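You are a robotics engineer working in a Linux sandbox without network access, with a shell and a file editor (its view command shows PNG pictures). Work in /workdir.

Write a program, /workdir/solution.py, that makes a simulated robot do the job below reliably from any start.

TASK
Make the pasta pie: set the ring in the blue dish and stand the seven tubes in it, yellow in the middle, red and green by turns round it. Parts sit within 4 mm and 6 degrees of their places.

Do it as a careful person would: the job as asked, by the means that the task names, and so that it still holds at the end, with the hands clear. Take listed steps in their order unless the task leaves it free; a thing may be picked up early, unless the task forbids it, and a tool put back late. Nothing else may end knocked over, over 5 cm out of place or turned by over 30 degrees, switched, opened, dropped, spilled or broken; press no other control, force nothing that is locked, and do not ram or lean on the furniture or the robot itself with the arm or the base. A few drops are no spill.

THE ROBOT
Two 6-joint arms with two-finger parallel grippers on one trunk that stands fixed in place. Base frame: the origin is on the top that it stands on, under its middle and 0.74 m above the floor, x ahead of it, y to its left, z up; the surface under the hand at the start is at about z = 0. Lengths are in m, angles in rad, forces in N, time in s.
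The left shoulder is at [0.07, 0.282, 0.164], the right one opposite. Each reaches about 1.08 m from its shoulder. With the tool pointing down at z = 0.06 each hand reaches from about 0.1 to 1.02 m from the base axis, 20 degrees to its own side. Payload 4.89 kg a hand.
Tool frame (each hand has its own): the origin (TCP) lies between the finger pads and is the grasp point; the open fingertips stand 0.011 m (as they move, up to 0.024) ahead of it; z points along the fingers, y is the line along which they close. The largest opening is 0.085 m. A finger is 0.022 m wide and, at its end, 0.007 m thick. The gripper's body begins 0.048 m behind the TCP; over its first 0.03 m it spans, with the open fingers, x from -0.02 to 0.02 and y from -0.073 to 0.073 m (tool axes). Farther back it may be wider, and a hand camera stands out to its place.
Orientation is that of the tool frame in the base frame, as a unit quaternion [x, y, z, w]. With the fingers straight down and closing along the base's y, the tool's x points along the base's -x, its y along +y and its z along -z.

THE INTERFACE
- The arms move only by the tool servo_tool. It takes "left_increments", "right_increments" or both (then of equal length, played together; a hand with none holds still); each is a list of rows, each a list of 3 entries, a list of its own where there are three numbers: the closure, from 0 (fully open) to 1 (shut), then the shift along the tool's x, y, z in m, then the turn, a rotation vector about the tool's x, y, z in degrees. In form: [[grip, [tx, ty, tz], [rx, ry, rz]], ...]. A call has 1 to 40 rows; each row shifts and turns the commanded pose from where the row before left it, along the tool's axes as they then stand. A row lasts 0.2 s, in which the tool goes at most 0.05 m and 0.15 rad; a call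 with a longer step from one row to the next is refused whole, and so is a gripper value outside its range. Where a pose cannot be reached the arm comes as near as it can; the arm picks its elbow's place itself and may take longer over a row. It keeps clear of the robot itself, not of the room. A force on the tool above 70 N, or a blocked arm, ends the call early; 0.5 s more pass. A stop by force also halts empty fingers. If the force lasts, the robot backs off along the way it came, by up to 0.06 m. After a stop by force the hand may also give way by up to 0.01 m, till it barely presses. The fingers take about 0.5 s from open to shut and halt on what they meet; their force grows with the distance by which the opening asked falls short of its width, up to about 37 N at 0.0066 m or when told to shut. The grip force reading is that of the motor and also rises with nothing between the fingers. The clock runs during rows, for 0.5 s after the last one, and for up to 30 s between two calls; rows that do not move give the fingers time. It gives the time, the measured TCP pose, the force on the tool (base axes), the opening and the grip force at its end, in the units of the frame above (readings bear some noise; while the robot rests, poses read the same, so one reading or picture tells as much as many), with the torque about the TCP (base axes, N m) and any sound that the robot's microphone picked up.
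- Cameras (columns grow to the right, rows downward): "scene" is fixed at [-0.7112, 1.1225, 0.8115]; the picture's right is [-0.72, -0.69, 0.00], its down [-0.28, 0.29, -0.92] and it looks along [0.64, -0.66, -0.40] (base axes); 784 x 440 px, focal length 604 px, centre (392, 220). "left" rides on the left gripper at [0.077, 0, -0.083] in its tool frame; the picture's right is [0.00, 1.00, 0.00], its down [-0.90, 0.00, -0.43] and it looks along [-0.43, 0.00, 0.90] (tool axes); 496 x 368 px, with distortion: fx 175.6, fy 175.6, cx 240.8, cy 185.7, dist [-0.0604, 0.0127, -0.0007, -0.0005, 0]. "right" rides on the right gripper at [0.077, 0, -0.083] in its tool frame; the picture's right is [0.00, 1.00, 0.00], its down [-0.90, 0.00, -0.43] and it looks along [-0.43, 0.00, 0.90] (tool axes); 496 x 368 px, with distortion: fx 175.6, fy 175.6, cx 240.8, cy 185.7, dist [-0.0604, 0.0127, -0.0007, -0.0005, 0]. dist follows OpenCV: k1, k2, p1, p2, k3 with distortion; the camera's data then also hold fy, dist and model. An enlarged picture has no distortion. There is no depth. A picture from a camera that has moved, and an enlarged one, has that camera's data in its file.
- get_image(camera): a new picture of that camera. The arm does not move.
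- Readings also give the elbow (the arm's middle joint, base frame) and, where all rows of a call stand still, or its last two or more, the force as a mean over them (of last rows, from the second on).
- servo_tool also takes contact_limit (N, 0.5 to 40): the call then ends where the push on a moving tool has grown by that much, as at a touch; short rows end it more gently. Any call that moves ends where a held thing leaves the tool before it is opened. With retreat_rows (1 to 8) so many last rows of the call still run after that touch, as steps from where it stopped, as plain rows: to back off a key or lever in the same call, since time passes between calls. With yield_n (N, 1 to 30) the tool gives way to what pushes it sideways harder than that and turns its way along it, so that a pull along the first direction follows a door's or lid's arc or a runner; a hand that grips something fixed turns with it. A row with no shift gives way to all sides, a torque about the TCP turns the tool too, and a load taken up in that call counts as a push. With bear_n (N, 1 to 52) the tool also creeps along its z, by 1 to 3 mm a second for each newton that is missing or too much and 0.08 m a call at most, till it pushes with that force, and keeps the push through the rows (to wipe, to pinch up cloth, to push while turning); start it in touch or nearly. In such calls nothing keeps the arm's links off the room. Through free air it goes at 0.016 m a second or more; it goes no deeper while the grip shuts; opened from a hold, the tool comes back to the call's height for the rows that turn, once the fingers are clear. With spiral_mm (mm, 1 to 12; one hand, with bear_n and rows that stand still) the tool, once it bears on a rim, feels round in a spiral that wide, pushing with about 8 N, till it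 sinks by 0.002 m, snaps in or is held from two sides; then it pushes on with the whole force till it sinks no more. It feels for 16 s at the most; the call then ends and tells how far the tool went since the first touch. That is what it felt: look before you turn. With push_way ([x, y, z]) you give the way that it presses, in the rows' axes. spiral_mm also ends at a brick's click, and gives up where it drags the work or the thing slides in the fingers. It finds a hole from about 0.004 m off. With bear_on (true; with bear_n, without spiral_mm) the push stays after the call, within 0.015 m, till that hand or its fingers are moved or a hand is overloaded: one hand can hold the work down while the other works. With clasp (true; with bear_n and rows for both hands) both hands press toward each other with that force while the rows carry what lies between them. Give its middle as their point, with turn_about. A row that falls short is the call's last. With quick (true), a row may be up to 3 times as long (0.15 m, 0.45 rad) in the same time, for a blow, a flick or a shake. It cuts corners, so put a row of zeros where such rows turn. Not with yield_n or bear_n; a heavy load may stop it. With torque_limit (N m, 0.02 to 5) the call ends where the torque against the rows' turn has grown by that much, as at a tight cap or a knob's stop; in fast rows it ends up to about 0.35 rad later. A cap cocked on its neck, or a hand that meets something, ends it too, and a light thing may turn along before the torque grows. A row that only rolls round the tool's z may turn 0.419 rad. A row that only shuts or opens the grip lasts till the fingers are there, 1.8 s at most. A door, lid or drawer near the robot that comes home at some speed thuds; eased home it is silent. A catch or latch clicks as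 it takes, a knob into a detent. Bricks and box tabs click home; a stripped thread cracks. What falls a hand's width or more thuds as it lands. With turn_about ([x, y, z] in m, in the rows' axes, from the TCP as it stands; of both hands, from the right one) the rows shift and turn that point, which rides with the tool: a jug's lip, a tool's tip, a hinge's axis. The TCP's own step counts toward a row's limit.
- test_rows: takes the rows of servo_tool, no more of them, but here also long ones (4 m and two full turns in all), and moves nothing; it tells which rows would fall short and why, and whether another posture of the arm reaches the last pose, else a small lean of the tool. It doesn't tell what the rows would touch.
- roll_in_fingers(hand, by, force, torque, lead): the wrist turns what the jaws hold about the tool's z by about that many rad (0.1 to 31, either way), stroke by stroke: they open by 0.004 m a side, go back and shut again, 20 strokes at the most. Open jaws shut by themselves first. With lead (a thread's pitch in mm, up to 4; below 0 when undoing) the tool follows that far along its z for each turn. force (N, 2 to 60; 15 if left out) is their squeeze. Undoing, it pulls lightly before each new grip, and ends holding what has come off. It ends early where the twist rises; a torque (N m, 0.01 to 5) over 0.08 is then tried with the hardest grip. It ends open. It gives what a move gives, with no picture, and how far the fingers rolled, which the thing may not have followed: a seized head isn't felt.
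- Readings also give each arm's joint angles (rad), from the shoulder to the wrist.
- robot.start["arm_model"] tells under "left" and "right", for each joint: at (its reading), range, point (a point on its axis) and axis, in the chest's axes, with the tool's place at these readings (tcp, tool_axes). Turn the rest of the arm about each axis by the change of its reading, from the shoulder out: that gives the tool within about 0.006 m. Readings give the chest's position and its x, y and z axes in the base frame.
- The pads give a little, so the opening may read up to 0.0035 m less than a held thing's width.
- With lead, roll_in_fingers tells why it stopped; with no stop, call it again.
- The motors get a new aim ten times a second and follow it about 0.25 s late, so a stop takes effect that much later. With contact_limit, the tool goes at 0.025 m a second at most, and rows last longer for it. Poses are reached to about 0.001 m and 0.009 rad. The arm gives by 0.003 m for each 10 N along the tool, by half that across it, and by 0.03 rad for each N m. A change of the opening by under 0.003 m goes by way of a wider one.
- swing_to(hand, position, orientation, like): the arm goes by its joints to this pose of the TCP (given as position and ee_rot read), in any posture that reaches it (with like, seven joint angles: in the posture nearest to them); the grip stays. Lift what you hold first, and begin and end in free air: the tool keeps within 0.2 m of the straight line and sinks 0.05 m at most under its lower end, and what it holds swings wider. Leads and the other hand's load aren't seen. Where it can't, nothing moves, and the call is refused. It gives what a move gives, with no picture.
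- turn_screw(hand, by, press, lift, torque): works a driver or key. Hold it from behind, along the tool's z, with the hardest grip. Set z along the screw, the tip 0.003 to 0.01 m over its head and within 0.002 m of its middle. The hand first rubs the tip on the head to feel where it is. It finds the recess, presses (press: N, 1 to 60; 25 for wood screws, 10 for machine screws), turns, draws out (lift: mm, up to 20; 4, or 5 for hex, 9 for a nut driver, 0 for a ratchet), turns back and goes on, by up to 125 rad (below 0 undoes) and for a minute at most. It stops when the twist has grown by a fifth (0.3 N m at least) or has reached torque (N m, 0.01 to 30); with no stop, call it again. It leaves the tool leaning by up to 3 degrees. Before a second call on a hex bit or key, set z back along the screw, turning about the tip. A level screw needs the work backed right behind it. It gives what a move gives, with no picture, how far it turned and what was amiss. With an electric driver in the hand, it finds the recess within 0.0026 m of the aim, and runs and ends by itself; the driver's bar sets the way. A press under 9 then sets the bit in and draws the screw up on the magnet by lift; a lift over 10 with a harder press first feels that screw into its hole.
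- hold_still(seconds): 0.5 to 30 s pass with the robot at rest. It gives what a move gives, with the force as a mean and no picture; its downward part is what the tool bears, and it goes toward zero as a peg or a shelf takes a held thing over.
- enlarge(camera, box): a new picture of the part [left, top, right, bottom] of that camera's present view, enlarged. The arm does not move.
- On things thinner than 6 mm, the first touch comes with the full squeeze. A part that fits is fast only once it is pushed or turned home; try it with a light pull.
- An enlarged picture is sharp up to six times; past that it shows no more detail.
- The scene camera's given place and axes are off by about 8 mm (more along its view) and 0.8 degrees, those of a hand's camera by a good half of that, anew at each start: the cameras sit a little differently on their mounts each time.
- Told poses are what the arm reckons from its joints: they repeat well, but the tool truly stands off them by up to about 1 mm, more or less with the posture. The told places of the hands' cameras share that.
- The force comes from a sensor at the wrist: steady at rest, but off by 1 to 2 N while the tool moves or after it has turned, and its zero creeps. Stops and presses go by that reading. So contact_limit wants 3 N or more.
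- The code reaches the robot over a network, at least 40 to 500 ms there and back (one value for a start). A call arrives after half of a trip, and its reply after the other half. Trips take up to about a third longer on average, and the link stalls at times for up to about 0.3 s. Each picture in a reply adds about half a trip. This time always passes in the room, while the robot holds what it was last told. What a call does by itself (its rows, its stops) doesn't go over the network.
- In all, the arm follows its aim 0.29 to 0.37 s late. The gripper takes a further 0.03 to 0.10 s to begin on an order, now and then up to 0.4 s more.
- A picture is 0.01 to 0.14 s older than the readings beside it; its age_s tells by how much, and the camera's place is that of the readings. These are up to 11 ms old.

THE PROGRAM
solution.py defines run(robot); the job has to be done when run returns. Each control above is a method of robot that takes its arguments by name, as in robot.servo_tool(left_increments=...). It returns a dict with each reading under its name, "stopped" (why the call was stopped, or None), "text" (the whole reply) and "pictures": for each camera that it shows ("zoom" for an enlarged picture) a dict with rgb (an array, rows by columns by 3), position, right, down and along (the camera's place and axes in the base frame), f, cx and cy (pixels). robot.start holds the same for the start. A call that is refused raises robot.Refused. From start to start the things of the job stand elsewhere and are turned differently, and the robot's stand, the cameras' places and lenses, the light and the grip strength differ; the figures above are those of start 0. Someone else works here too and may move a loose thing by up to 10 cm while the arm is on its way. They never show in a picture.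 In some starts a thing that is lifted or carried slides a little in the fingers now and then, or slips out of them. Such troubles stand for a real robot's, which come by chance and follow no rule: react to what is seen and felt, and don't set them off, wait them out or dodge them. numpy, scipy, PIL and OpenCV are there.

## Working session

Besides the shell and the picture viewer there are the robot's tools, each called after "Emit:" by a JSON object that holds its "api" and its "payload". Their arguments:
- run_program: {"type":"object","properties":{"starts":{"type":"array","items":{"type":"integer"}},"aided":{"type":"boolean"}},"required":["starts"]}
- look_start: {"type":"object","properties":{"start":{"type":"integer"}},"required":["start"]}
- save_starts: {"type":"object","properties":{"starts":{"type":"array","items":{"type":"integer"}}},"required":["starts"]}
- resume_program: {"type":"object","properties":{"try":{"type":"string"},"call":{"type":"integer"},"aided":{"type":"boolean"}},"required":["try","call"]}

Start 0 reads:
time_s: 0.0
left_position: [0.6786, 0.3294, 0.2758]
left_ee_rot: [0.0, 1.0, 0.0, 0.0]
left_contact_force: [0.0, 0.0, 0.0]
left_wrist_torque: [0.0, 0.0, 0.0]
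left_width: 0.0853
left_grasp_force: 0.0
left_joint angles: [-0.072, 0.291, 0.0, 1.415, 1.709, 1.571, -0.07]
left_elbow: [0.1821, 0.4219, 0.5712]
right_position: [0.6676, -0.2789, 0.284]
right_ee_rot: [0.0, 1.0, 0.0, 0.0]
right_contact_force: [0.0, 0.0, 0.0]
right_wrist_torque: [0.0, 0.0, 0.0]
right_width: 0.0853
right_grasp_force: 0.0
right_joint angles: [0.012, 0.286, 0.0, 1.401, 1.688, 1.571, 0.012]
right_elbow: [0.1802, -0.412, 0.572]
chest position: [0.0001, 0.0, 0.164]
chest axes: [[1.0, 0.0, 0.0], [0.0, 1.0, 0.0], [0.0, 0.0, 1.0]]
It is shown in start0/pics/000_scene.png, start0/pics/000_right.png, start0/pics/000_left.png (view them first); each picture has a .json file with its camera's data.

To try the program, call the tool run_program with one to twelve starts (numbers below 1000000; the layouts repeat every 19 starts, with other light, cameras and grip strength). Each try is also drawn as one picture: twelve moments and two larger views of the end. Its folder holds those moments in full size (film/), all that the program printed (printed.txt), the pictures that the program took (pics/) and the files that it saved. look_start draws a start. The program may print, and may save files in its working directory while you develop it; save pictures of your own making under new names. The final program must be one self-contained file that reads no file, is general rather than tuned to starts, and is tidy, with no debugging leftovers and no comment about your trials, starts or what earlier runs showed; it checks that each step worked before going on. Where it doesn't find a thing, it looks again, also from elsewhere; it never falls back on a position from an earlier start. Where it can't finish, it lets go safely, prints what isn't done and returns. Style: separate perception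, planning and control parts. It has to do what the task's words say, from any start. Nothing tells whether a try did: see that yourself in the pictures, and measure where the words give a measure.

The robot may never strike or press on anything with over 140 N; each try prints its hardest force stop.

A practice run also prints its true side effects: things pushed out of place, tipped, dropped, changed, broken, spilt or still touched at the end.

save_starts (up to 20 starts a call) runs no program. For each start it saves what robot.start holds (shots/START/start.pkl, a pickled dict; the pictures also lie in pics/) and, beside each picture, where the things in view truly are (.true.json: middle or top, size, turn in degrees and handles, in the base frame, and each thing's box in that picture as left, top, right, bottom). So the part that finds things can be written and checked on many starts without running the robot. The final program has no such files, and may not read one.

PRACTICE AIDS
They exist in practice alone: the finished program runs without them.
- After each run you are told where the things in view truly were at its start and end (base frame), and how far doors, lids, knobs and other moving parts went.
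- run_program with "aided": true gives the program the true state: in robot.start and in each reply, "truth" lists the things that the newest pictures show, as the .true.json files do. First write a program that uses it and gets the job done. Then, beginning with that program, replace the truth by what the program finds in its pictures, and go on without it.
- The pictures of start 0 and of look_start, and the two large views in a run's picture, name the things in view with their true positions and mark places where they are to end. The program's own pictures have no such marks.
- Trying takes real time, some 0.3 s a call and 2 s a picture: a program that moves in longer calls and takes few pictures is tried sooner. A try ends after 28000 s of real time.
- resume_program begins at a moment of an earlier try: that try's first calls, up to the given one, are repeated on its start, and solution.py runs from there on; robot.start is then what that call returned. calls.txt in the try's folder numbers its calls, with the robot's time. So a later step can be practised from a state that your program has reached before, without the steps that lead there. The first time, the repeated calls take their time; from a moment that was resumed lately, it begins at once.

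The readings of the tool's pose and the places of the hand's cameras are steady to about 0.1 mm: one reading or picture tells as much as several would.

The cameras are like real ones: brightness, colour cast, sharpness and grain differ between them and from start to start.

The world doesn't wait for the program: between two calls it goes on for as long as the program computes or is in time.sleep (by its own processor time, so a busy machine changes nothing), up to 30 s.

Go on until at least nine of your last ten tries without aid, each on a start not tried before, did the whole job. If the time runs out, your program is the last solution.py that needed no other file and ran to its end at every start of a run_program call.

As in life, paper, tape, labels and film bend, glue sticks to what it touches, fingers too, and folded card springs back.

```bash
cd /workdir; ls -laR . | head -50; cat start0/pics/*.json; nproc; python3 -c "import cv2, scipy, numpy; print(cv2.__version__, scipy.__version__, numpy.__version__)"
```

```text
.:
total 16
drwxr-xr-x  4 agent agent 4096 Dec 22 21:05 .
drwxr-xr-x 22 root  root  4096 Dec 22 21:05 ..
drwxr-xr-x  2 agent agent 4096 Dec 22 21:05 pics
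drwxr-xr-x  3 agent agent 4096 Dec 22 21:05 start0

./pics:
total 8
drwxr-xr-x 2 agent agent 4096 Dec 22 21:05 .
drwxr-xr-x 4 agent agent 4096 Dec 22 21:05 ..

./start0:
total 12
drwxr-xr-x 3 agent agent 4096 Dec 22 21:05 .
drwxr-xr-x 4 agent agent 4096 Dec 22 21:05 ..
drwxr-xr-x 2 agent agent 4096 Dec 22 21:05 pics

./start0/pics:
total 992
drwxr-xr-x 2 agent agent   4096 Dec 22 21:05 .
drwxr-xr-x 3 agent agent   4096 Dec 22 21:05 ..
-rw-r--r-- 1 agent agent    275 Jan  1  1970 000_left.json
-rw-r--r-- 1 agent agent 263599 Jan  1  1970 000_left.png
-rw-r--r-- 1 agent agent    276 Jan  1  1970 000_right.json
-rw-r--r-- 1 agent agent 255389 Jan  1  1970 000_right.png
-rw-r--r-- 1 agent agent    198 Jan  1  1970 000_scene.json
-rw-r--r-- 1 agent agent 467518 Jan  1  1970 000_scene.png
{"position": [0.6016, 0.3294, 0.3587], "right": [0.0021, 1.0, -0.0008], "down": [0.902, -0.0015, 0.4316], "along": [0.4316, -0.0017, -0.902], "f": 175.6, "cx": 240.8, "cy": 185.7, "fy": 175.6, "dist": [-0.0604, 0.0127, -0.0007, -0.0005, 0], "model": "radial", "age_s": 0.082}{"position": [0.5914, -0.2786, 0.3667], "right": [0.002, 1.0, 0.0002], "down": [0.9026, -0.0019, 0.4305], "along": [0.4305, -0.0008, -0.9026], "f": 175.6, "cx": 240.8, "cy": 185.7, "fy": 175.6, "dist": [-0.0604, 0.0127, -0.0007, -0.0005, 0], "model": "radial", "age_s": 0.093}{"position": [-0.7112, 1.1225, 0.8115], "right": [-0.7201, -0.6938, 0.0], "down": [-0.2776, 0.2881, -0.9165], "along": [0.6359, -0.66, -0.4001], "f": 604.4, "cx": 392.0, "cy": 220.0, "age_s": 0.063}2
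4.12.0 1.16.1 2.3.5
```

View /workdir/start0/pics/000_scene.png

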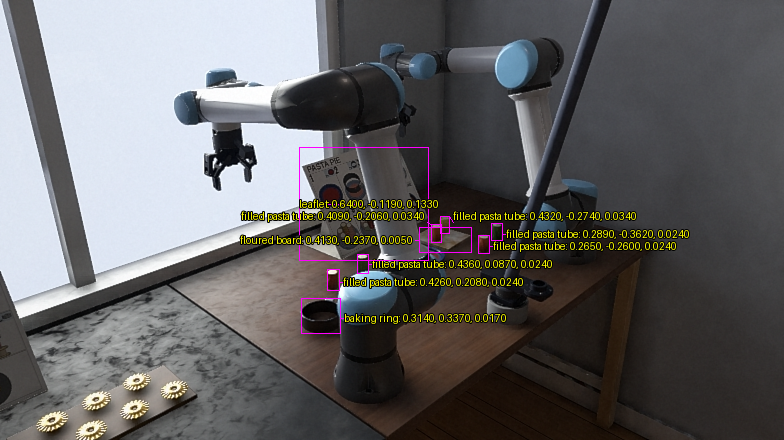

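View /workdir/start0/pics/000_right.png

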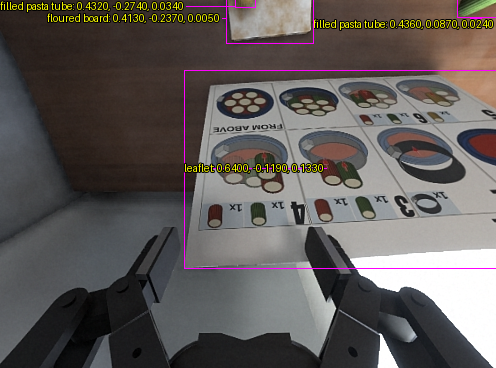

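View /workdir/start0/pics/000_left.png

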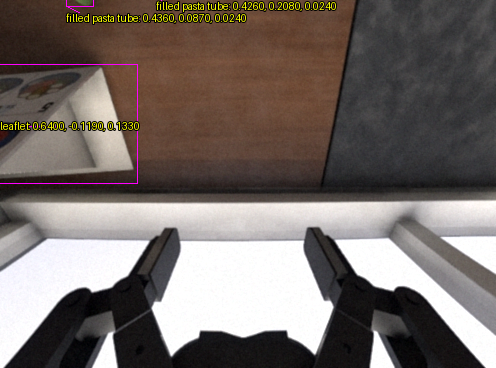

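Emit:
{"api": "save_starts", "payload": {"starts": [0,1,2,3,4,5,6,7,8,9,10,11,12,13,14,15,16,17,18,19]}}

```text
shots/0: start.pkl, pics/000_scene.true.json, pics/000_right.true.json, pics/000_left.true.json
shots/1: start.pkl, pics/000_scene.true.json, pics/000_right.true.json, pics/000_left.true.json
shots/2: start.pkl, pics/000_scene.true.json, pics/000_right.true.json, pics/000_left.true.json
shots/3: start.pkl, pics/000_scene.true.json, pics/000_right.true.json, pics/000_left.true.json
shots/4: start.pkl, pics/000_scene.true.json, pics/000_right.true.json, pics/000_left.true.json
shots/5: start.pkl, pics/000_scene.true.json, pics/000_right.true.json, pics/000_left.true.json
shots/6: start.pkl, pics/000_scene.true.json, pics/000_right.true.json, pics/000_left.true.json
shots/7: start.pkl, pics/000_scene.true.json, pics/000_right.true.json, pics/000_left.true.json
shots/8: start.pkl, pics/000_scene.true.json, pics/000_right.true.json, pics/000_left.true.json
shots/9: start.pkl, pics/000_scene.true.json, pics/000_right.true.json, pics/000_left.true.json
shots/10: start.pkl, pics/000_scene.true.json, pics/000_right.true.json, pics/000_left.true.json
shots/11: start.pkl, pics/000_scene.true.json, pics/000_right.true.json, pics/000_left.true.json
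shots/12: start.pkl, pics/000_scene.true.json, pics/000_right.true.json, pics/000_left.true.json
shots/13: start.pkl, pics/000_scene.true.json, pics/000_right.true.json, pics/000_left.true.json
shots/14: start.pkl, pics/000_scene.true.json, pics/000_right.true.json, pics/000_left.true.json
shots/15: start.pkl, pics/000_scene.true.json, pics/000_right.true.json, pics/000_left.true.json
shots/16: start.pkl, pics/000_scene.true.json, pics/000_right.true.json, pics/000_left.true.json
shots/17: start.pkl, pics/000_scene.true.json, pics/000_right.true.json, pics/000_left.true.json
shots/18: start.pkl, pics/000_scene.true.json, pics/000_right.true.json, pics/000_left.true.json
shots/19: start.pkl, pics/000_scene.true.json, pics/000_right.true.json, pics/000_left.true.json
```

Emit:
{"api": "look_start", "payload": {"start": 1}}

```text
time_s: 0.0
left_position: [0.5511, 0.106, 0.2839]
left_ee_rot: [0.0, 1.0, 0.0, 0.0]
left_contact_force: [0.0, 0.0, 0.0]
left_wrist_torque: [0.0, 0.0, 0.0]
left_width: 0.0852
left_grasp_force: 0.1
left_joint angles: [0.337, 0.187, 0.0, 1.527, 1.714, 1.571, 0.337]
left_elbow: [0.1321, 0.3871, 0.5819]
right_position: [0.4942, -0.3508, 0.3391]
right_ee_rot: [0.0, 1.0, 0.0, 0.001]
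right_contact_force: [0.0, 0.0, 0.0]
right_wrist_torque: [0.0, 0.0, 0.0]
right_width: 0.0852
right_grasp_force: 0.1
right_joint angles: [-0.152, -0.175, 0.0, 1.749, 1.576, 1.571, -0.152]
right_elbow: [-0.012, -0.402, 0.5832]
chest position: [0.0, -0.0, 0.164]
chest axes: [[1.0, 0.0, 0.0], [0.0, 1.0, 0.0], [0.0, 0.0, 1.0]]
pictures: runs/002_start1/pics/000_scene.png, runs/002_start1/pics/000_right.png, runs/002_start1/pics/000_left.png
```

```bash
cd /workdir; cat shots/0/pics/000_scene.true.json; echo; python3 -c "
import pickle
s=pickle.load(open('shots/0/start.pkl','rb'))
for k,v in s.items():
    if k=='pictures':
        for c,p in v.items(): print(c,{a:(b if a!='rgb' else b.shape) for a,b in p.items()})
    else: print(k,repr(v))
"
```

```text
{"time_s": 0.0, "things": [{"name": "baking ring", "centre": [0.314, 0.337, 0.017], "size": [0.112, 0.099, 0.034], "yaw": -62.0, "tilt": 0, "foot_top_z": [0.0, 0.034], "box": [301, 298, 340, 333]}, {"name": "filled pasta tube", "centre": [0.432, -0.274, 0.034], "size": [0.03, 0.03, 0.048], "yaw": 38.0, "tilt": 0, "foot_top_z": [0.01, 0.058], "box": [440, 216, 449, 233]}, {"name": "filled pasta tube", "centre": [0.426, 0.208, 0.024], "size": [0.03, 0.03, 0.048], "yaw": -54.0, "tilt": 0, "foot_top_z": [0.0, 0.048], "box": [327, 269, 339, 290]}, {"name": "filled pasta tube", "centre": [0.436, 0.087, 0.024], "size": [0.03, 0.03, 0.048], "yaw": 171.0, "tilt": 0, "foot_top_z": [0.0, 0.048], "box": [357, 254, 368, 273]}, {"name": "filled pasta tube", "centre": [0.265, -0.26, 0.024], "size": [0.03, 0.03, 0.048], "yaw": -78.0, "tilt": 0, "foot_top_z": [0.0, 0.048], "box": [478, 235, 489, 253]}, {"name": "filled pasta tube", "centre": [0.409, -0.206, 0.034], "size": [0.03, 0.03, 0.048], "yaw": 39.0, "tilt": 0, "foot_top_z": [0.01, 0.058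], "box": [431, 224, 441, 242]}, {"name": "filled pasta tube", "centre": [0.289, -0.362, 0.024], "size": [0.03, 0.03, 0.048], "yaw": 166.0, "tilt": 0, "foot_top_z": [0.0, 0.048], "box": [491, 223, 502, 240]}, {"name": "leaflet", "centre": [0.64, -0.119, 0.133], "size": [0.42, 0.193, 0.265], "yaw": -87.0, "tilt": 0, "foot_top_z": [0.0, 0.265], "box": [299, 147, 428, 260]}, {"name": "floured board", "centre": [0.413, -0.237, 0.005], "size": [0.13, 0.14, 0.01], "yaw": -84.0, "tilt": 0, "foot_top_z": [0.0, 0.01], "box": [419, 227, 471, 252]}]}
stopped None
text 'time_s: 0.0\nleft_position: [0.6786, 0.3294, 0.2758]\nleft_ee_rot: [0.0, 1.0, 0.0, 0.0]\nleft_contact_force: [0.0, 0.0, 0.0]\nleft_wrist_torque: [0.0, 0.0, 0.0]\nleft_width: 0.0853\nleft_grasp_force: 0.0\nleft_joint angles: [-0.072, 0.291, 0.0, 1.415, 1.709, 1.571, -0.07]\nleft_elbow: [0.1821, 0.4219, 0.5712]\nright_position: [0.6676, -0.2789, 0.284]\nright_ee_rot: [0.0, 1.0, 0.0, 0.0]\nright_contact_force: [0.0, 0.0, 0.0]\nright_wrist_torque: [0.0, 0.0, 0.0]\nright_width: 0.0853\nright_grasp_force: 0.0\nright_joint angles: [0.012, 0.286, 0.0, 1.401, 1.688, 1.571, 0.012]\nright_elbow: [0.1802, -0.412, 0.572]\nchest position: [0.0001, 0.0, 0.164]\nchest axes: [[1.0, 0.0, 0.0], [0.0, 1.0, 0.0], [0.0, 0.0, 1.0]]'
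time_s 0.0
left_position [0.6786, 0.3294, 0.2758]
left_ee_rot [0.0, 1.0, 0.0, 0.0]
left_contact_force [0.0, 0.0, 0.0]
left_wrist_torque [0.0, 0.0, 0.0]
left_width 0.0853
left_grasp_force 0.0
left_joint angles [-0.072, 0.291, 0.0, 1.415, 1.709, 1.571, -0.07]
left_elbow [0.1821, 0.4219, 0.5712]
right_position [0.6676, -0.2789, 0.284]
right_ee_rot [0.0, 1.0, 0.0, 0.0]
right_contact_force [0.0, 0.0, 0.0]
right_wrist_torque [0.0, 0.0, 0.0]
right_width 0.0853
right_grasp_force 0.0
right_joint angles [0.012, 0.286, 0.0, 1.401, 1.688, 1.571, 0.012]
right_elbow [0.1802, -0.412, 0.572]
chest position [0.0001, 0.0, 0.164]
chest axes [[1.0, 0.0, 0.0], [0.0, 1.0, 0.0], [0.0, 0.0, 1.0]]
scene {'position': array([-0.7112,  1.1225,  0.8115]), 'right': array([-0.7201, -0.6938,  0.    ]), 'down': array([-0.2776,  0.2881, -0.9165]), 'along': array([ 0.6359, -0.66  , -0.4001]), 'f': 604.4, 'cx': 392.0, 'cy': 220.0, 'age_s': 0.063, 'rgb': (440, 784, 3)}
right {'position': array([ 0.5914, -0.2786,  0.3667]), 'right': array([2.e-03, 1.e+00, 2.e-04]), 'down': array([ 0.9026, -0.0019,  0.4305]), 'along': array([ 4.305e-01, -8.000e-04, -9.026e-01]), 'f': 175.6, 'cx': 240.8, 'cy': 185.7, 'fy': 175.6, 'dist': array([-0.0604,  0.0127, -0.0007, -0.0005,  0.    ]), 'model': 'radial', 'age_s': 0.093, 'rgb': (368, 496, 3)}
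left {'position': array([0.6016, 0.3294, 0.3587]), 'right': array([ 2.1e-03,  1.0e+00, -8.0e-04]), 'down': array([ 0.902 , -0.0015,  0.4316]), 'along': array([ 0.4316, -0.0017, -0.902 ]), 'f': 175.6, 'cx': 240.8, 'cy': 185.7, 'fy': 175.6, 'dist': array([-0.0604,  0.0127, -0.0007, -0.0005,  0.    ]), 'model': 'radial', 'age_s': 0.082, 'rgb': (368, 496, 3)}
arm_model {'left': {'at': [-0.07086, 0.29147, 0.0, 1.41581, 1.7078, 1.57027, -0.07051], 'range': [[-2.96706, 2.96706], [-1.65806, 1.95477], [0.0, 0.0], [0.03491, 2.86234], [-1.15192, 4.76475], [-2.96706, 2.96706], [-3.05433, 3.05433]], 'point': [[0.06, 0.42, 0.0], [0.0698, 0.2823, 0.0], [0.0698, 0.2823, 0.0], [0.1823, 0.4217, 0.4071], [0.5697, 0.4492, 0.3538], [0.5787, 0.3225, 0.3538], [0.6785, 0.3295, 0.2538]], 'axis': [[0.0, 0.0, -1.0], [-0.0709, 0.9975, 0.0], [0.0, 0.0, 0.0], [-0.0709, 0.9975, 0.0], [0.0709, -0.9975, 0.0], [0.9975, 0.0709, 0.0005], [-0.0006, 0.0005, 1.0]], 'slides': [False, False, False, False, False, False, False], 'tcp': [0.6786, 0.3295, 0.1118], 'tool_axes': [[-1.0, -0.0004, -0.0006], [-0.0004, 1.0, -0.0005], [0.0006, -0.0005, -1.0]]}, 'right': {'at': [0.01187, 0.28641, 0.0, 1.40115, 1.68704, 1.57062, 0.01169], 'range': [[-2.96706, 2.96706], [-1.65806, 1.95477], [0.0, 0.0], [0.03491, 2.86234], [-1.15192, 4.76475], [-2.96706, 2.96706], [-3.05433, 3.05433]], 'point': [[0.06, -0.42, 0.0], [0.0584, -0.282, 0.0], [0.0584, -0.282, 0.0], [0.18, -0.4116, 0.4077], [0.5693, -0.407, 0.3621], [0.5678, -0.28, 0.3621], [0.6677, -0.2788, 0.262]], 'axis': [[0.0, 0.0, 1.0], [-0.0118, 0.9999, 0.0], [0.0, 0.0, 0.0], [-0.0118, 0.9999, 0.0], [0.0118, -0.9999, 0.0], [-0.9999, -0.0118, 0.0004], [-0.0004, 0.0002, -1.0]], 'slides': [False, False, False, False, False, False, False], 'tcp': [0.6677, -0.2788, 0.12], 'tool_axes':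 [[-1.0, -0.0002, 0.0004], [-0.0002, 1.0, 0.0002], [-0.0004, 0.0002, -1.0]]}}
```

View /workdir/runs/002_start1/pics/000_scene.png

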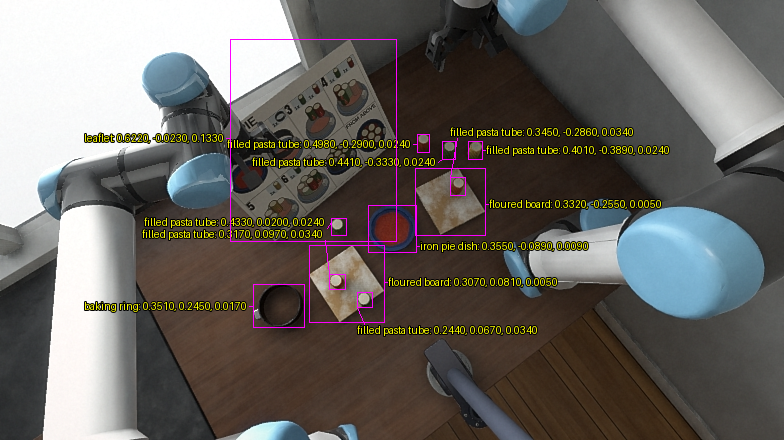

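View /workdir/runs/002_start1/pics/000_left.png

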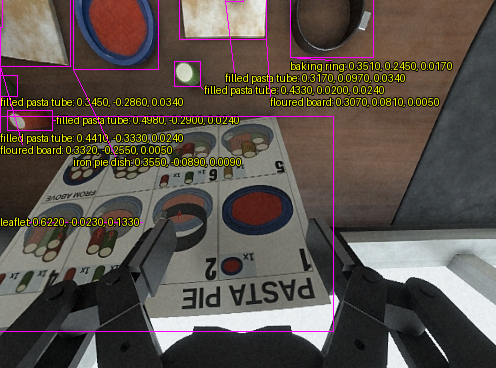

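View /workdir/runs/002_start1/pics/000_right.png

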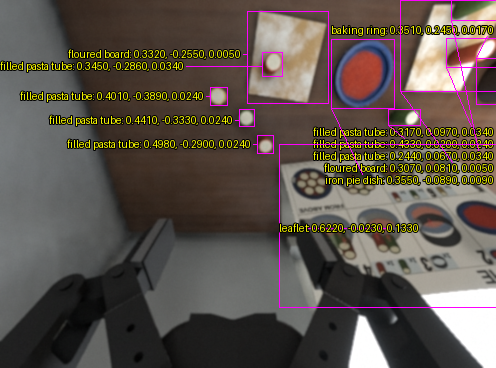

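```bash
cd /workdir; mkdir -p dev; cat > dev/lay.py <<'E'
import json,pickle,numpy as np,cv2
ims=[]
for s in range(20):
    th={}
    for c in ('scene','left','right'):
        for t in json.load(open(f'shots/{s}/pics/000_{c}.true.json'))['things']:
            th[(t['name'],tuple(t.get('centre',t.get('top'))))]=t
    st=pickle.load(open(f'shots/{s}/start.pkl','rb'))
    print('==',s,'L',st['left_position'],'R',st['right_position'],'cam',st['pictures']['scene']['position'],st['arm_model']['left']['point'][0],st['chest position'], st['pictures']['left']['f'],st['pictures']['right']['f'])
    tubes=[k[1] for k in th if 'tube' in k[0]]
    print('   tubes',tubes)
    for k,t in sorted(th.items()):
        if 'tube' not in k[0]: print('  ',k[0],k[1],t['size'],t['yaw'],[a for a in t if a not in('name','centre','size','yaw','tilt','foot_top_z','box')] or '')
    ims.append(st['pictures']['scene']['rgb'])
for j in range(0,18,6):
    cv2.imwrite(f'dev/m{j}.png',np.vstack([np.hstack(ims[j+2*i:j+2*i+2]) for i in range(3)])[:,:,::-1])
E
python3 dev/lay.py
```

```text
== 0 L [0.6786, 0.3294, 0.2758] R [0.6676, -0.2789, 0.284] cam [-0.7112  1.1225  0.8115] [0.06, 0.42, 0.0] [0.0001, 0.0, 0.164] 175.6 175.6
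   tubes [(0.432, -0.274, 0.034), (0.426, 0.208, 0.024), (0.436, 0.087, 0.024), (0.265, -0.26, 0.024), (0.409, -0.206, 0.034), (0.289, -0.362, 0.024)]
   baking ring (0.314, 0.337, 0.017) [0.112, 0.099, 0.034] -62.0 
   floured board (0.413, -0.237, 0.005) [0.13, 0.14, 0.01] -84.0 
   leaflet (0.64, -0.119, 0.133) [0.42, 0.193, 0.265] -87.0 
== 1 L [0.5511, 0.106, 0.2839] R [0.4942, -0.3508, 0.3391] cam [0.1152 0.0589 0.9994] [0.06, 0.42, 0.0] [0.0, -0.0, 0.164] 175.6 175.6
   tubes [(0.401, -0.389, 0.024), (0.317, 0.097, 0.034), (0.433, 0.02, 0.024), (0.345, -0.286, 0.034), (0.244, 0.067, 0.034), (0.498, -0.29, 0.024), (0.441, -0.333, 0.024)]
   baking ring (0.351, 0.245, 0.017) [0.112, 0.099, 0.034] 79.0 
   floured board (0.307, 0.081, 0.005) [0.13, 0.14, 0.01] -90.0 
   floured board (0.332, -0.255, 0.005) [0.13, 0.14, 0.01] -97.0 
   iron pie dish (0.355, -0.089, 0.009) [0.12, 0.12, 0.017] -90.0 
   leaflet (0.622, -0.023, 0.133) [0.42, 0.193, 0.265] -83.0 
== 2 L [0.5297, 0.1856, 0.3403] R [0.525, -0.199, 0.3385] cam [0.0315 0.2336 1.0141] [0.06, 0.42, 0.0] [0.0001, -0.0, 0.164] 175.6 175.6
   tubes [(0.275, -0.258, 0.034), (0.234, 0.134, 0.024), (0.409, -0.013, 0.015), (0.21, -0.12, 0.024), (0.224, -0.053, 0.024), (0.438, -0.214, 0.024), (0.211, -0.318, 0.034)]
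   baking ring (0.418, 0.327, 0.017) [0.112, 0.099, 0.034] -89.0 
   floured board (0.24, -0.281, 0.005) [0.13, 0.14, 0.01] -80.0 
   floured board (0.381, 0.111, 0.005) [0.13, 0.14, 0.01] -101.0 
   iron pie dish (0.355, -0.089, 0.009) [0.12, 0.12, 0.017] -90.0 
   leaflet (0.619, 0.007, 0.133) [0.42, 0.193, 0.265] -79.0 
== 3 L [0.5421, 0.1438, 0.2901] R [0.4967, -0.261, 0.2987] cam [-0.0861  0.0461  0.9709] [0.06, 0.42, 0.0] [0.0002, -0.0001, 0.164] 175.6 175.6
   tubes [(0.26, -0.341, 0.024), (0.263, 0.161, 0.034), (0.351, -0.028, 0.024), (0.2, -0.225, 0.034), (0.137, -0.098, 0.024), (0.264, -0.215, 0.024), (0.179, -0.331, 0.034)]
   baking ring (0.304, 0.29, 0.017) [0.112, 0.099, 0.034] -44.0 
   floured board (0.275, 0.108, 0.005) [0.13, 0.14, 0.01] -98.0 
   iron pie dish (0.255, -0.089, 0.009) [0.12, 0.12, 0.017] -90.0 
   leaflet (0.522, -0.084, 0.133) [0.42, 0.193, 0.265] -83.0 
== 4 L [0.6106, 0.2192, 0.2508] R [0.6198, -0.3618, 0.2514] cam [ 0.0263 -0.0403  1.1041] [0.06, 0.42, 0.0] [-0.0002, 0.0, 0.1639] 175.6 175.6
   tubes [(0.515, -0.303, 0.024), (0.152, -0.008, 0.024), (0.405, -0.015, 0.015), (0.325, -0.171, 0.015), (0.219, -0.086, 0.024), (0.456, -0.166, 0.024), (0.244, -0.224, 0.024)]
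   baking ring (0.216, 0.276, 0.017) [0.112, 0.099, 0.034] -121.0 
   floured board (0.355, -0.264, 0.005) [0.13, 0.14, 0.01] -90.0 
   floured board (0.38, 0.094, 0.005) [0.13, 0.14, 0.01] -82.0 
   leaflet (0.605, -0.046, 0.133) [0.42, 0.193, 0.265] -95.0 
== 5 L [0.7007, 0.3361, 0.2467] R [0.536, -0.1653, 0.2578] cam [-0.1041  0.0225  0.8288] [0.06, 0.42, 0.0] [-0.0001, -0.0001, 0.1641] 175.6 175.6
   tubes [(0.368, -0.322, 0.034), (0.249, 0.096, 0.024), (0.387, 0.153, 0.034), (0.219, -0.034, 0.024), (0.391, 0.053, 0.034), (0.356, -0.193, 0.015), (0.223, -0.202, 0.024)]
   baking ring (0.178, 0.287, 0.017) [0.112, 0.099, 0.034] 61.0 
   floured board (0.328, -0.279, 0.005) [0.13, 0.14, 0.01] -99.0 
   floured board (0.372, 0.104, 0.005) [0.13, 0.14, 0.01] -77.0 
   iron pie dish (0.355, -0.089, 0.009) [0.12, 0.12, 0.017] -90.0 
   leaflet (0.621, -0.161, 0.133) [0.42, 0.193, 0.265] -92.0 
== 6 L [0.673, 0.212, 0.2505] R [0.5455, -0.3843, 0.2646] cam [-0.0866  0.0267  0.845 ] [0.06, 0.42, 0.0] [-0.0001, -0.0001, 0.164] 175.6 175.6
   tubes [(0.424, -0.395, 0.024), (0.171, -0.012, 0.024), (0.379, 0.054, 0.034), (0.244, -0.217, 0.015), (0.25, -0.11, 0.024), (0.421, -0.184, 0.034), (0.184, -0.248, 0.024)]
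   baking ring (0.348, 0.313, 0.017) [0.112, 0.099, 0.034] 24.0 
   floured board (0.367, -0.241, 0.005) [0.13, 0.14, 0.01] -83.0 
   floured board (0.377, 0.099, 0.005) [0.13, 0.14, 0.01] -110.0 
   iron pie dish (0.355, -0.089, 0.009) [0.12, 0.12, 0.017] -90.0 
   leaflet (0.605, -0.037, 0.133) [0.42, 0.193, 0.265] -83.0 
== 7 L [0.5447, 0.1352, 0.3203] R [0.5968, -0.4447, 0.3451] cam [-0.3664  0.4858  1.2557] [0.06, 0.42, 0.0] [-0.0001, -0.0, 0.1638] 175.6 175.6
   tubes [(0.312, -0.298, 0.034), (0.147, -0.007, 0.024), (0.364, 0.038, 0.034), (0.166, -0.306, 0.015), (0.19, -0.066, 0.024), (0.291, -0.229, 0.034), (0.432, -0.426, 0.024)]
   baking ring (0.205, 0.283, 0.017) [0.112, 0.099, 0.034] 119.0 
   floured board (0.362, 0.083, 0.005) [0.13, 0.14, 0.01] -86.0 
   iron pie dish (0.355, -0.089, 0.009) [0.12, 0.12, 0.017] -90.0 
   leaflet (0.586, -0.051, 0.133) [0.42, 0.193, 0.265] -79.0 
== 8 L [0.5593, 0.2015, 0.2697] R [0.4777, -0.293, 0.3408] cam [-0.0143  0.1275  1.0617] [0.06, 0.42, 0.0] [0.0001, 0.0001, 0.1639] 175.6 175.6
   tubes [(0.491, -0.366, 0.015), (0.245, 0.187, 0.015), (0.338, 0.079, 0.034), (0.378, -0.311, 0.034), (0.228, 0.101, 0.034), (0.457, -0.285, 0.024), (0.281, -0.188, 0.024)]
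   baking ring (0.408, 0.368, 0.017) [0.112, 0.099, 0.034] 123.0 
   floured board (0.279, 0.086, 0.005) [0.13, 0.14, 0.01] -91.0 
   floured board (0.371, -0.309, 0.005) [0.13, 0.14, 0.01] -90.0 
   iron pie dish (0.355, -0.089, 0.009) [0.12, 0.12, 0.017] -90.0 
   leaflet (0.628, -0.131, 0.133) [0.42, 0.193, 0.265] -86.0 
== 9 L [0.6888, 0.3168, 0.24] R [0.5676, -0.3363, 0.3272] cam [0.1264 0.7389 0.7089] [0.06, 0.42, 0.0] [0.0, 0.0001, 0.1639] 175.6 175.6
   tubes [(0.317, -0.377, 0.024), (0.368, 0.228, 0.015), (0.444, 0.126, 0.034), (0.298, -0.16, 0.034), (0.37, 0.123, 0.034), (0.318, -0.215, 0.034), (0.318, -0.313, 0.024)]
   baking ring (0.191, 0.171, 0.017) [0.112, 0.099, 0.034] 5.0 
   floured board (0.296, -0.203, 0.005) [0.13, 0.14, 0.01] -86.0 
   floured board (0.377, 0.116, 0.005) [0.13, 0.14, 0.01] -94.0 
   leaflet (0.612, -0.036, 0.133) [0.42, 0.193, 0.265] -93.0 
== 10 L [0.55, 0.447, 0.3443] R [0.5465, -0.1255, 0.3354] cam [0.0856 0.8167 0.6309] [0.06, 0.42, 0.0] [0.0, -0.0001, 0.1639] 175.6 175.6
   tubes [(0.453, -0.183, 0.024), (0.337, 0.236, 0.034), (0.469, 0.1, 0.015), (0.336, -0.135, 0.034), (0.44, -0.124, 0.015), (0.235, -0.298, 0.024)]
   baking ring (0.344, 0.398, 0.017) [0.112, 0.099, 0.034] 100.0 
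   floured board (0.334, -0.157, 0.005) [0.13, 0.14, 0.01] -89.0 
   iron pie dish (0.355, 0.011, 0.009) [0.12, 0.12, 0.017] -90.0 
   leaflet (0.636, 0.039, 0.133) [0.42, 0.193, 0.265] -90.0 
== 11 L [0.5233, 0.2027, 0.341] R [0.5037, -0.2471, 0.277] cam [-0.0276  0.0802  1.0138] [0.06, 0.42, 0.0] [0.0, 0.0003, 0.1638] 175.6 175.6
   tubes [(0.407, -0.255, 0.024), (0.126, 0.121, 0.024), (0.409, 0.076, 0.024), (0.152, -0.162, 0.024), (0.19, -0.039, 0.024), (0.327, -0.248, 0.034), (0.283, -0.389, 0.024)]
   baking ring (0.243, 0.279, 0.017) [0.112, 0.099, 0.034] 137.0 
   floured board (0.305, 0.086, 0.005) [0.13, 0.14, 0.01] -90.0 
   floured board (0.306, -0.291, 0.005) [0.13, 0.14, 0.01] -87.0 
   iron pie dish (0.305, -0.089, 0.009) [0.12, 0.12, 0.017] -90.0 
   leaflet (0.583, -0.033, 0.133) [0.42, 0.193, 0.265] -96.0 
== 12 L [0.5241, 0.3188, 0.2794] R [0.5398, -0.153, 0.3333] cam [-0.0235 -0.0603  1.0652] [0.06, 0.42, 0.0] [0.0001, -0.0, 0.164] 175.6 175.6
   tubes [(0.303, -0.373, 0.024), (0.155, 0.18, 0.034), (0.312, 0.081, 0.024), (0.08, -0.123, 0.015), (0.156, 0.12, 0.034), (0.277, -0.14, 0.024), (0.137, -0.27, 0.034)]
   baking ring (0.214, 0.329, 0.017) [0.112, 0.099, 0.034] -177.0 
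   iron pie dish (0.255, -0.039, 0.009) [0.12, 0.12, 0.017] -90.0 
   leaflet (0.518, 0.025, 0.133) [0.42, 0.193, 0.265] -86.0 
== 13 L [0.5658, 0.4988, 0.2571] R [0.554, -0.0867, 0.3092] cam [-0.0277 -0.0254  1.0549] [0.06, 0.42, 0.0] [0.0001, -0.0001, 0.1638] 175.6 175.6
   tubes [(0.23, -0.249, 0.015), (0.278, 0.238, 0.034), (0.436, 0.209, 0.024), (0.353, -0.091, 0.024), (0.243, 0.084, 0.015), (0.247, -0.111, 0.034), (0.189, -0.254, 0.015)]
   baking ring (0.486, 0.413, 0.017) [0.112, 0.099, 0.034] 135.0 
   iron pie dish (0.355, 0.011, 0.009) [0.12, 0.12, 0.017] -90.0 
   leaflet (0.587, 0.102, 0.133) [0.42, 0.193, 0.265] -90.0 
== 14 L [0.5551, 0.4518, 0.2658] R [0.4729, -0.0395, 0.2589] cam [-0.1703  1.5412  1.0853] [0.06, 0.42, 0.0] [0.0, 0.0, 0.164] 175.6 175.6
   tubes [(0.305, -0.202, 0.034), (0.014, 0.236, 0.024), (0.257, 0.164, 0.034), (0.253, -0.132, 0.034), (0.218, 0.231, 0.034), (0.326, -0.144, 0.034), (0.062, -0.07, 0.024)]
   baking ring (0.255, 0.43, 0.017) [0.112, 0.099, 0.034] -149.0 
   floured board (0.228, 0.18, 0.005) [0.13, 0.14, 0.01] -90.0 
   floured board (0.268, -0.172, 0.005) [0.13, 0.14, 0.01] -86.0 
   iron pie dish (0.255, 0.011, 0.009) [0.12, 0.12, 0.017] -90.0 
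   leaflet (0.498, 0.034, 0.133) [0.42, 0.193, 0.265] -102.0 
== 15 L [0.547, 0.1233, 0.3324] R [0.5113, -0.3948, 0.297] cam [ 0.0726 -0.0481  1.0577] [0.06, 0.42, 0.0] [-0.0, 0.0, 0.1639] 175.6 175.6
   tubes [(0.559, -0.304, 0.024), (0.238, 0.134, 0.034), (0.438, 0.028, 0.024), (0.325, -0.264, 0.034), (0.242, -0.104, 0.024), (0.405, -0.347, 0.024), (0.454, -0.269, 0.024)]
   baking ring (0.268, 0.293, 0.017) [0.112, 0.099, 0.034] -133.0 
   floured board (0.308, -0.234, 0.005) [0.13, 0.14, 0.01] -94.0 
   floured board (0.314, 0.095, 0.005) [0.13, 0.14, 0.01] -82.0 
   iron pie dish (0.355, -0.089, 0.009) [0.12, 0.12, 0.017] -90.0 
   leaflet (0.61, 0.018, 0.133) [0.42, 0.193, 0.265] -80.0 
== 16 L [0.5054, 0.2433, 0.2972] R [0.5803, -0.1878, 0.2839] cam [-0.0295 -0.0465  1.0391] [0.06, 0.42, 0.0] [-0.0, 0.0, 0.1641] 175.6 175.6
   tubes [(0.458, -0.323, 0.015), (0.189, 0.178, 0.024), (0.404, 0.071, 0.015), (0.305, -0.187, 0.034), (0.113, -0.027, 0.024), (0.43, -0.176, 0.015), (0.152, -0.13, 0.024)]
   baking ring (0.425, 0.347, 0.017) [0.112, 0.099, 0.034] -171.0 
   floured board (0.34, -0.238, 0.005) [0.13, 0.14, 0.01] -74.0 
   floured board (0.346, 0.162, 0.005) [0.13, 0.14, 0.01] -80.0 
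   iron pie dish (0.305, -0.039, 0.009) [0.12, 0.12, 0.017] -90.0 
   leaflet (0.569, -0.03, 0.133) [0.42, 0.193, 0.265] -91.0 
== 17 L [0.662, 0.2632, 0.2485] R [0.5726, -0.3051, 0.2523] cam [0.1059 0.0273 1.0061] [0.06, 0.42, 0.0] [0.0001, 0.0, 0.1641] 175.6 175.6
   tubes [(0.491, -0.344, 0.024), (0.364, 0.109, 0.034), (0.455, -0.123, 0.024), (0.344, -0.203, 0.034), (0.394, 0.056, 0.034), (0.459, -0.22, 0.024), (0.179, -0.232, 0.024)]
   baking ring (0.289, 0.282, 0.017) [0.112, 0.099, 0.034] -106.0 
   floured board (0.355, -0.264, 0.005) [0.13, 0.14, 0.01] -90.0 
   floured board (0.397, 0.076, 0.005) [0.13, 0.14, 0.01] -92.0 
   iron pie dish (0.355, -0.089, 0.009) [0.12, 0.12, 0.017] -90.0 
   leaflet (0.609, -0.061, 0.133) [0.42, 0.193, 0.265] -86.0 
== 18 L [0.6075, 0.2417, 0.3086] R [0.5424, -0.1428, 0.2585] cam [0.0266 0.7741 0.609 ] [0.06, 0.42, 0.0] [-0.0002, 0.0001, 0.164] 175.6 175.6
   tubes [(0.478, -0.201, 0.015), (0.235, 0.092, 0.024), (0.428, 0.102, 0.034), (0.333, -0.16, 0.034), (0.351, 0.081, 0.034), (0.403, -0.165, 0.034), (0.227, -0.202, 0.024)]
   baking ring (0.261, 0.346, 0.017) [0.112, 0.099, 0.034] -45.0 
   floured board (0.365, -0.194, 0.005) [0.13, 0.14, 0.01] -94.0 
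   floured board (0.395, 0.136, 0.005) [0.13, 0.14, 0.01] -94.0 
   iron pie dish (0.355, -0.039, 0.009) [0.12, 0.12, 0.017] -90.0 
   leaflet (0.604, -0.06, 0.133) [0.42, 0.193, 0.265] -88.0 
== 19 L [0.5576, 0.2683, 0.2653] R [0.6491, -0.3018, 0.3192] cam [ 0.1187 -0.0464  1.065 ] [0.06, 0.42, 0.0] [-0.0001, -0.0, 0.164] 175.6 175.6
   tubes [(0.432, -0.274, 0.034), (0.426, 0.208, 0.024), (0.436, 0.087, 0.024), (0.265, -0.26, 0.024), (0.297, 0.064, 0.034), (0.409, -0.206, 0.034), (0.289, -0.362, 0.024)]
   baking ring (0.314, 0.337, 0.017) [0.112, 0.099, 0.034] -62.0 
   floured board (0.315, 0.076, 0.005) [0.13, 0.14, 0.01] -88.0 
   floured board (0.413, -0.237, 0.005) [0.13, 0.14, 0.01] -84.0 
   leaflet (0.64, -0.119, 0.133) [0.42, 0.193, 0.265] -87.0 
```

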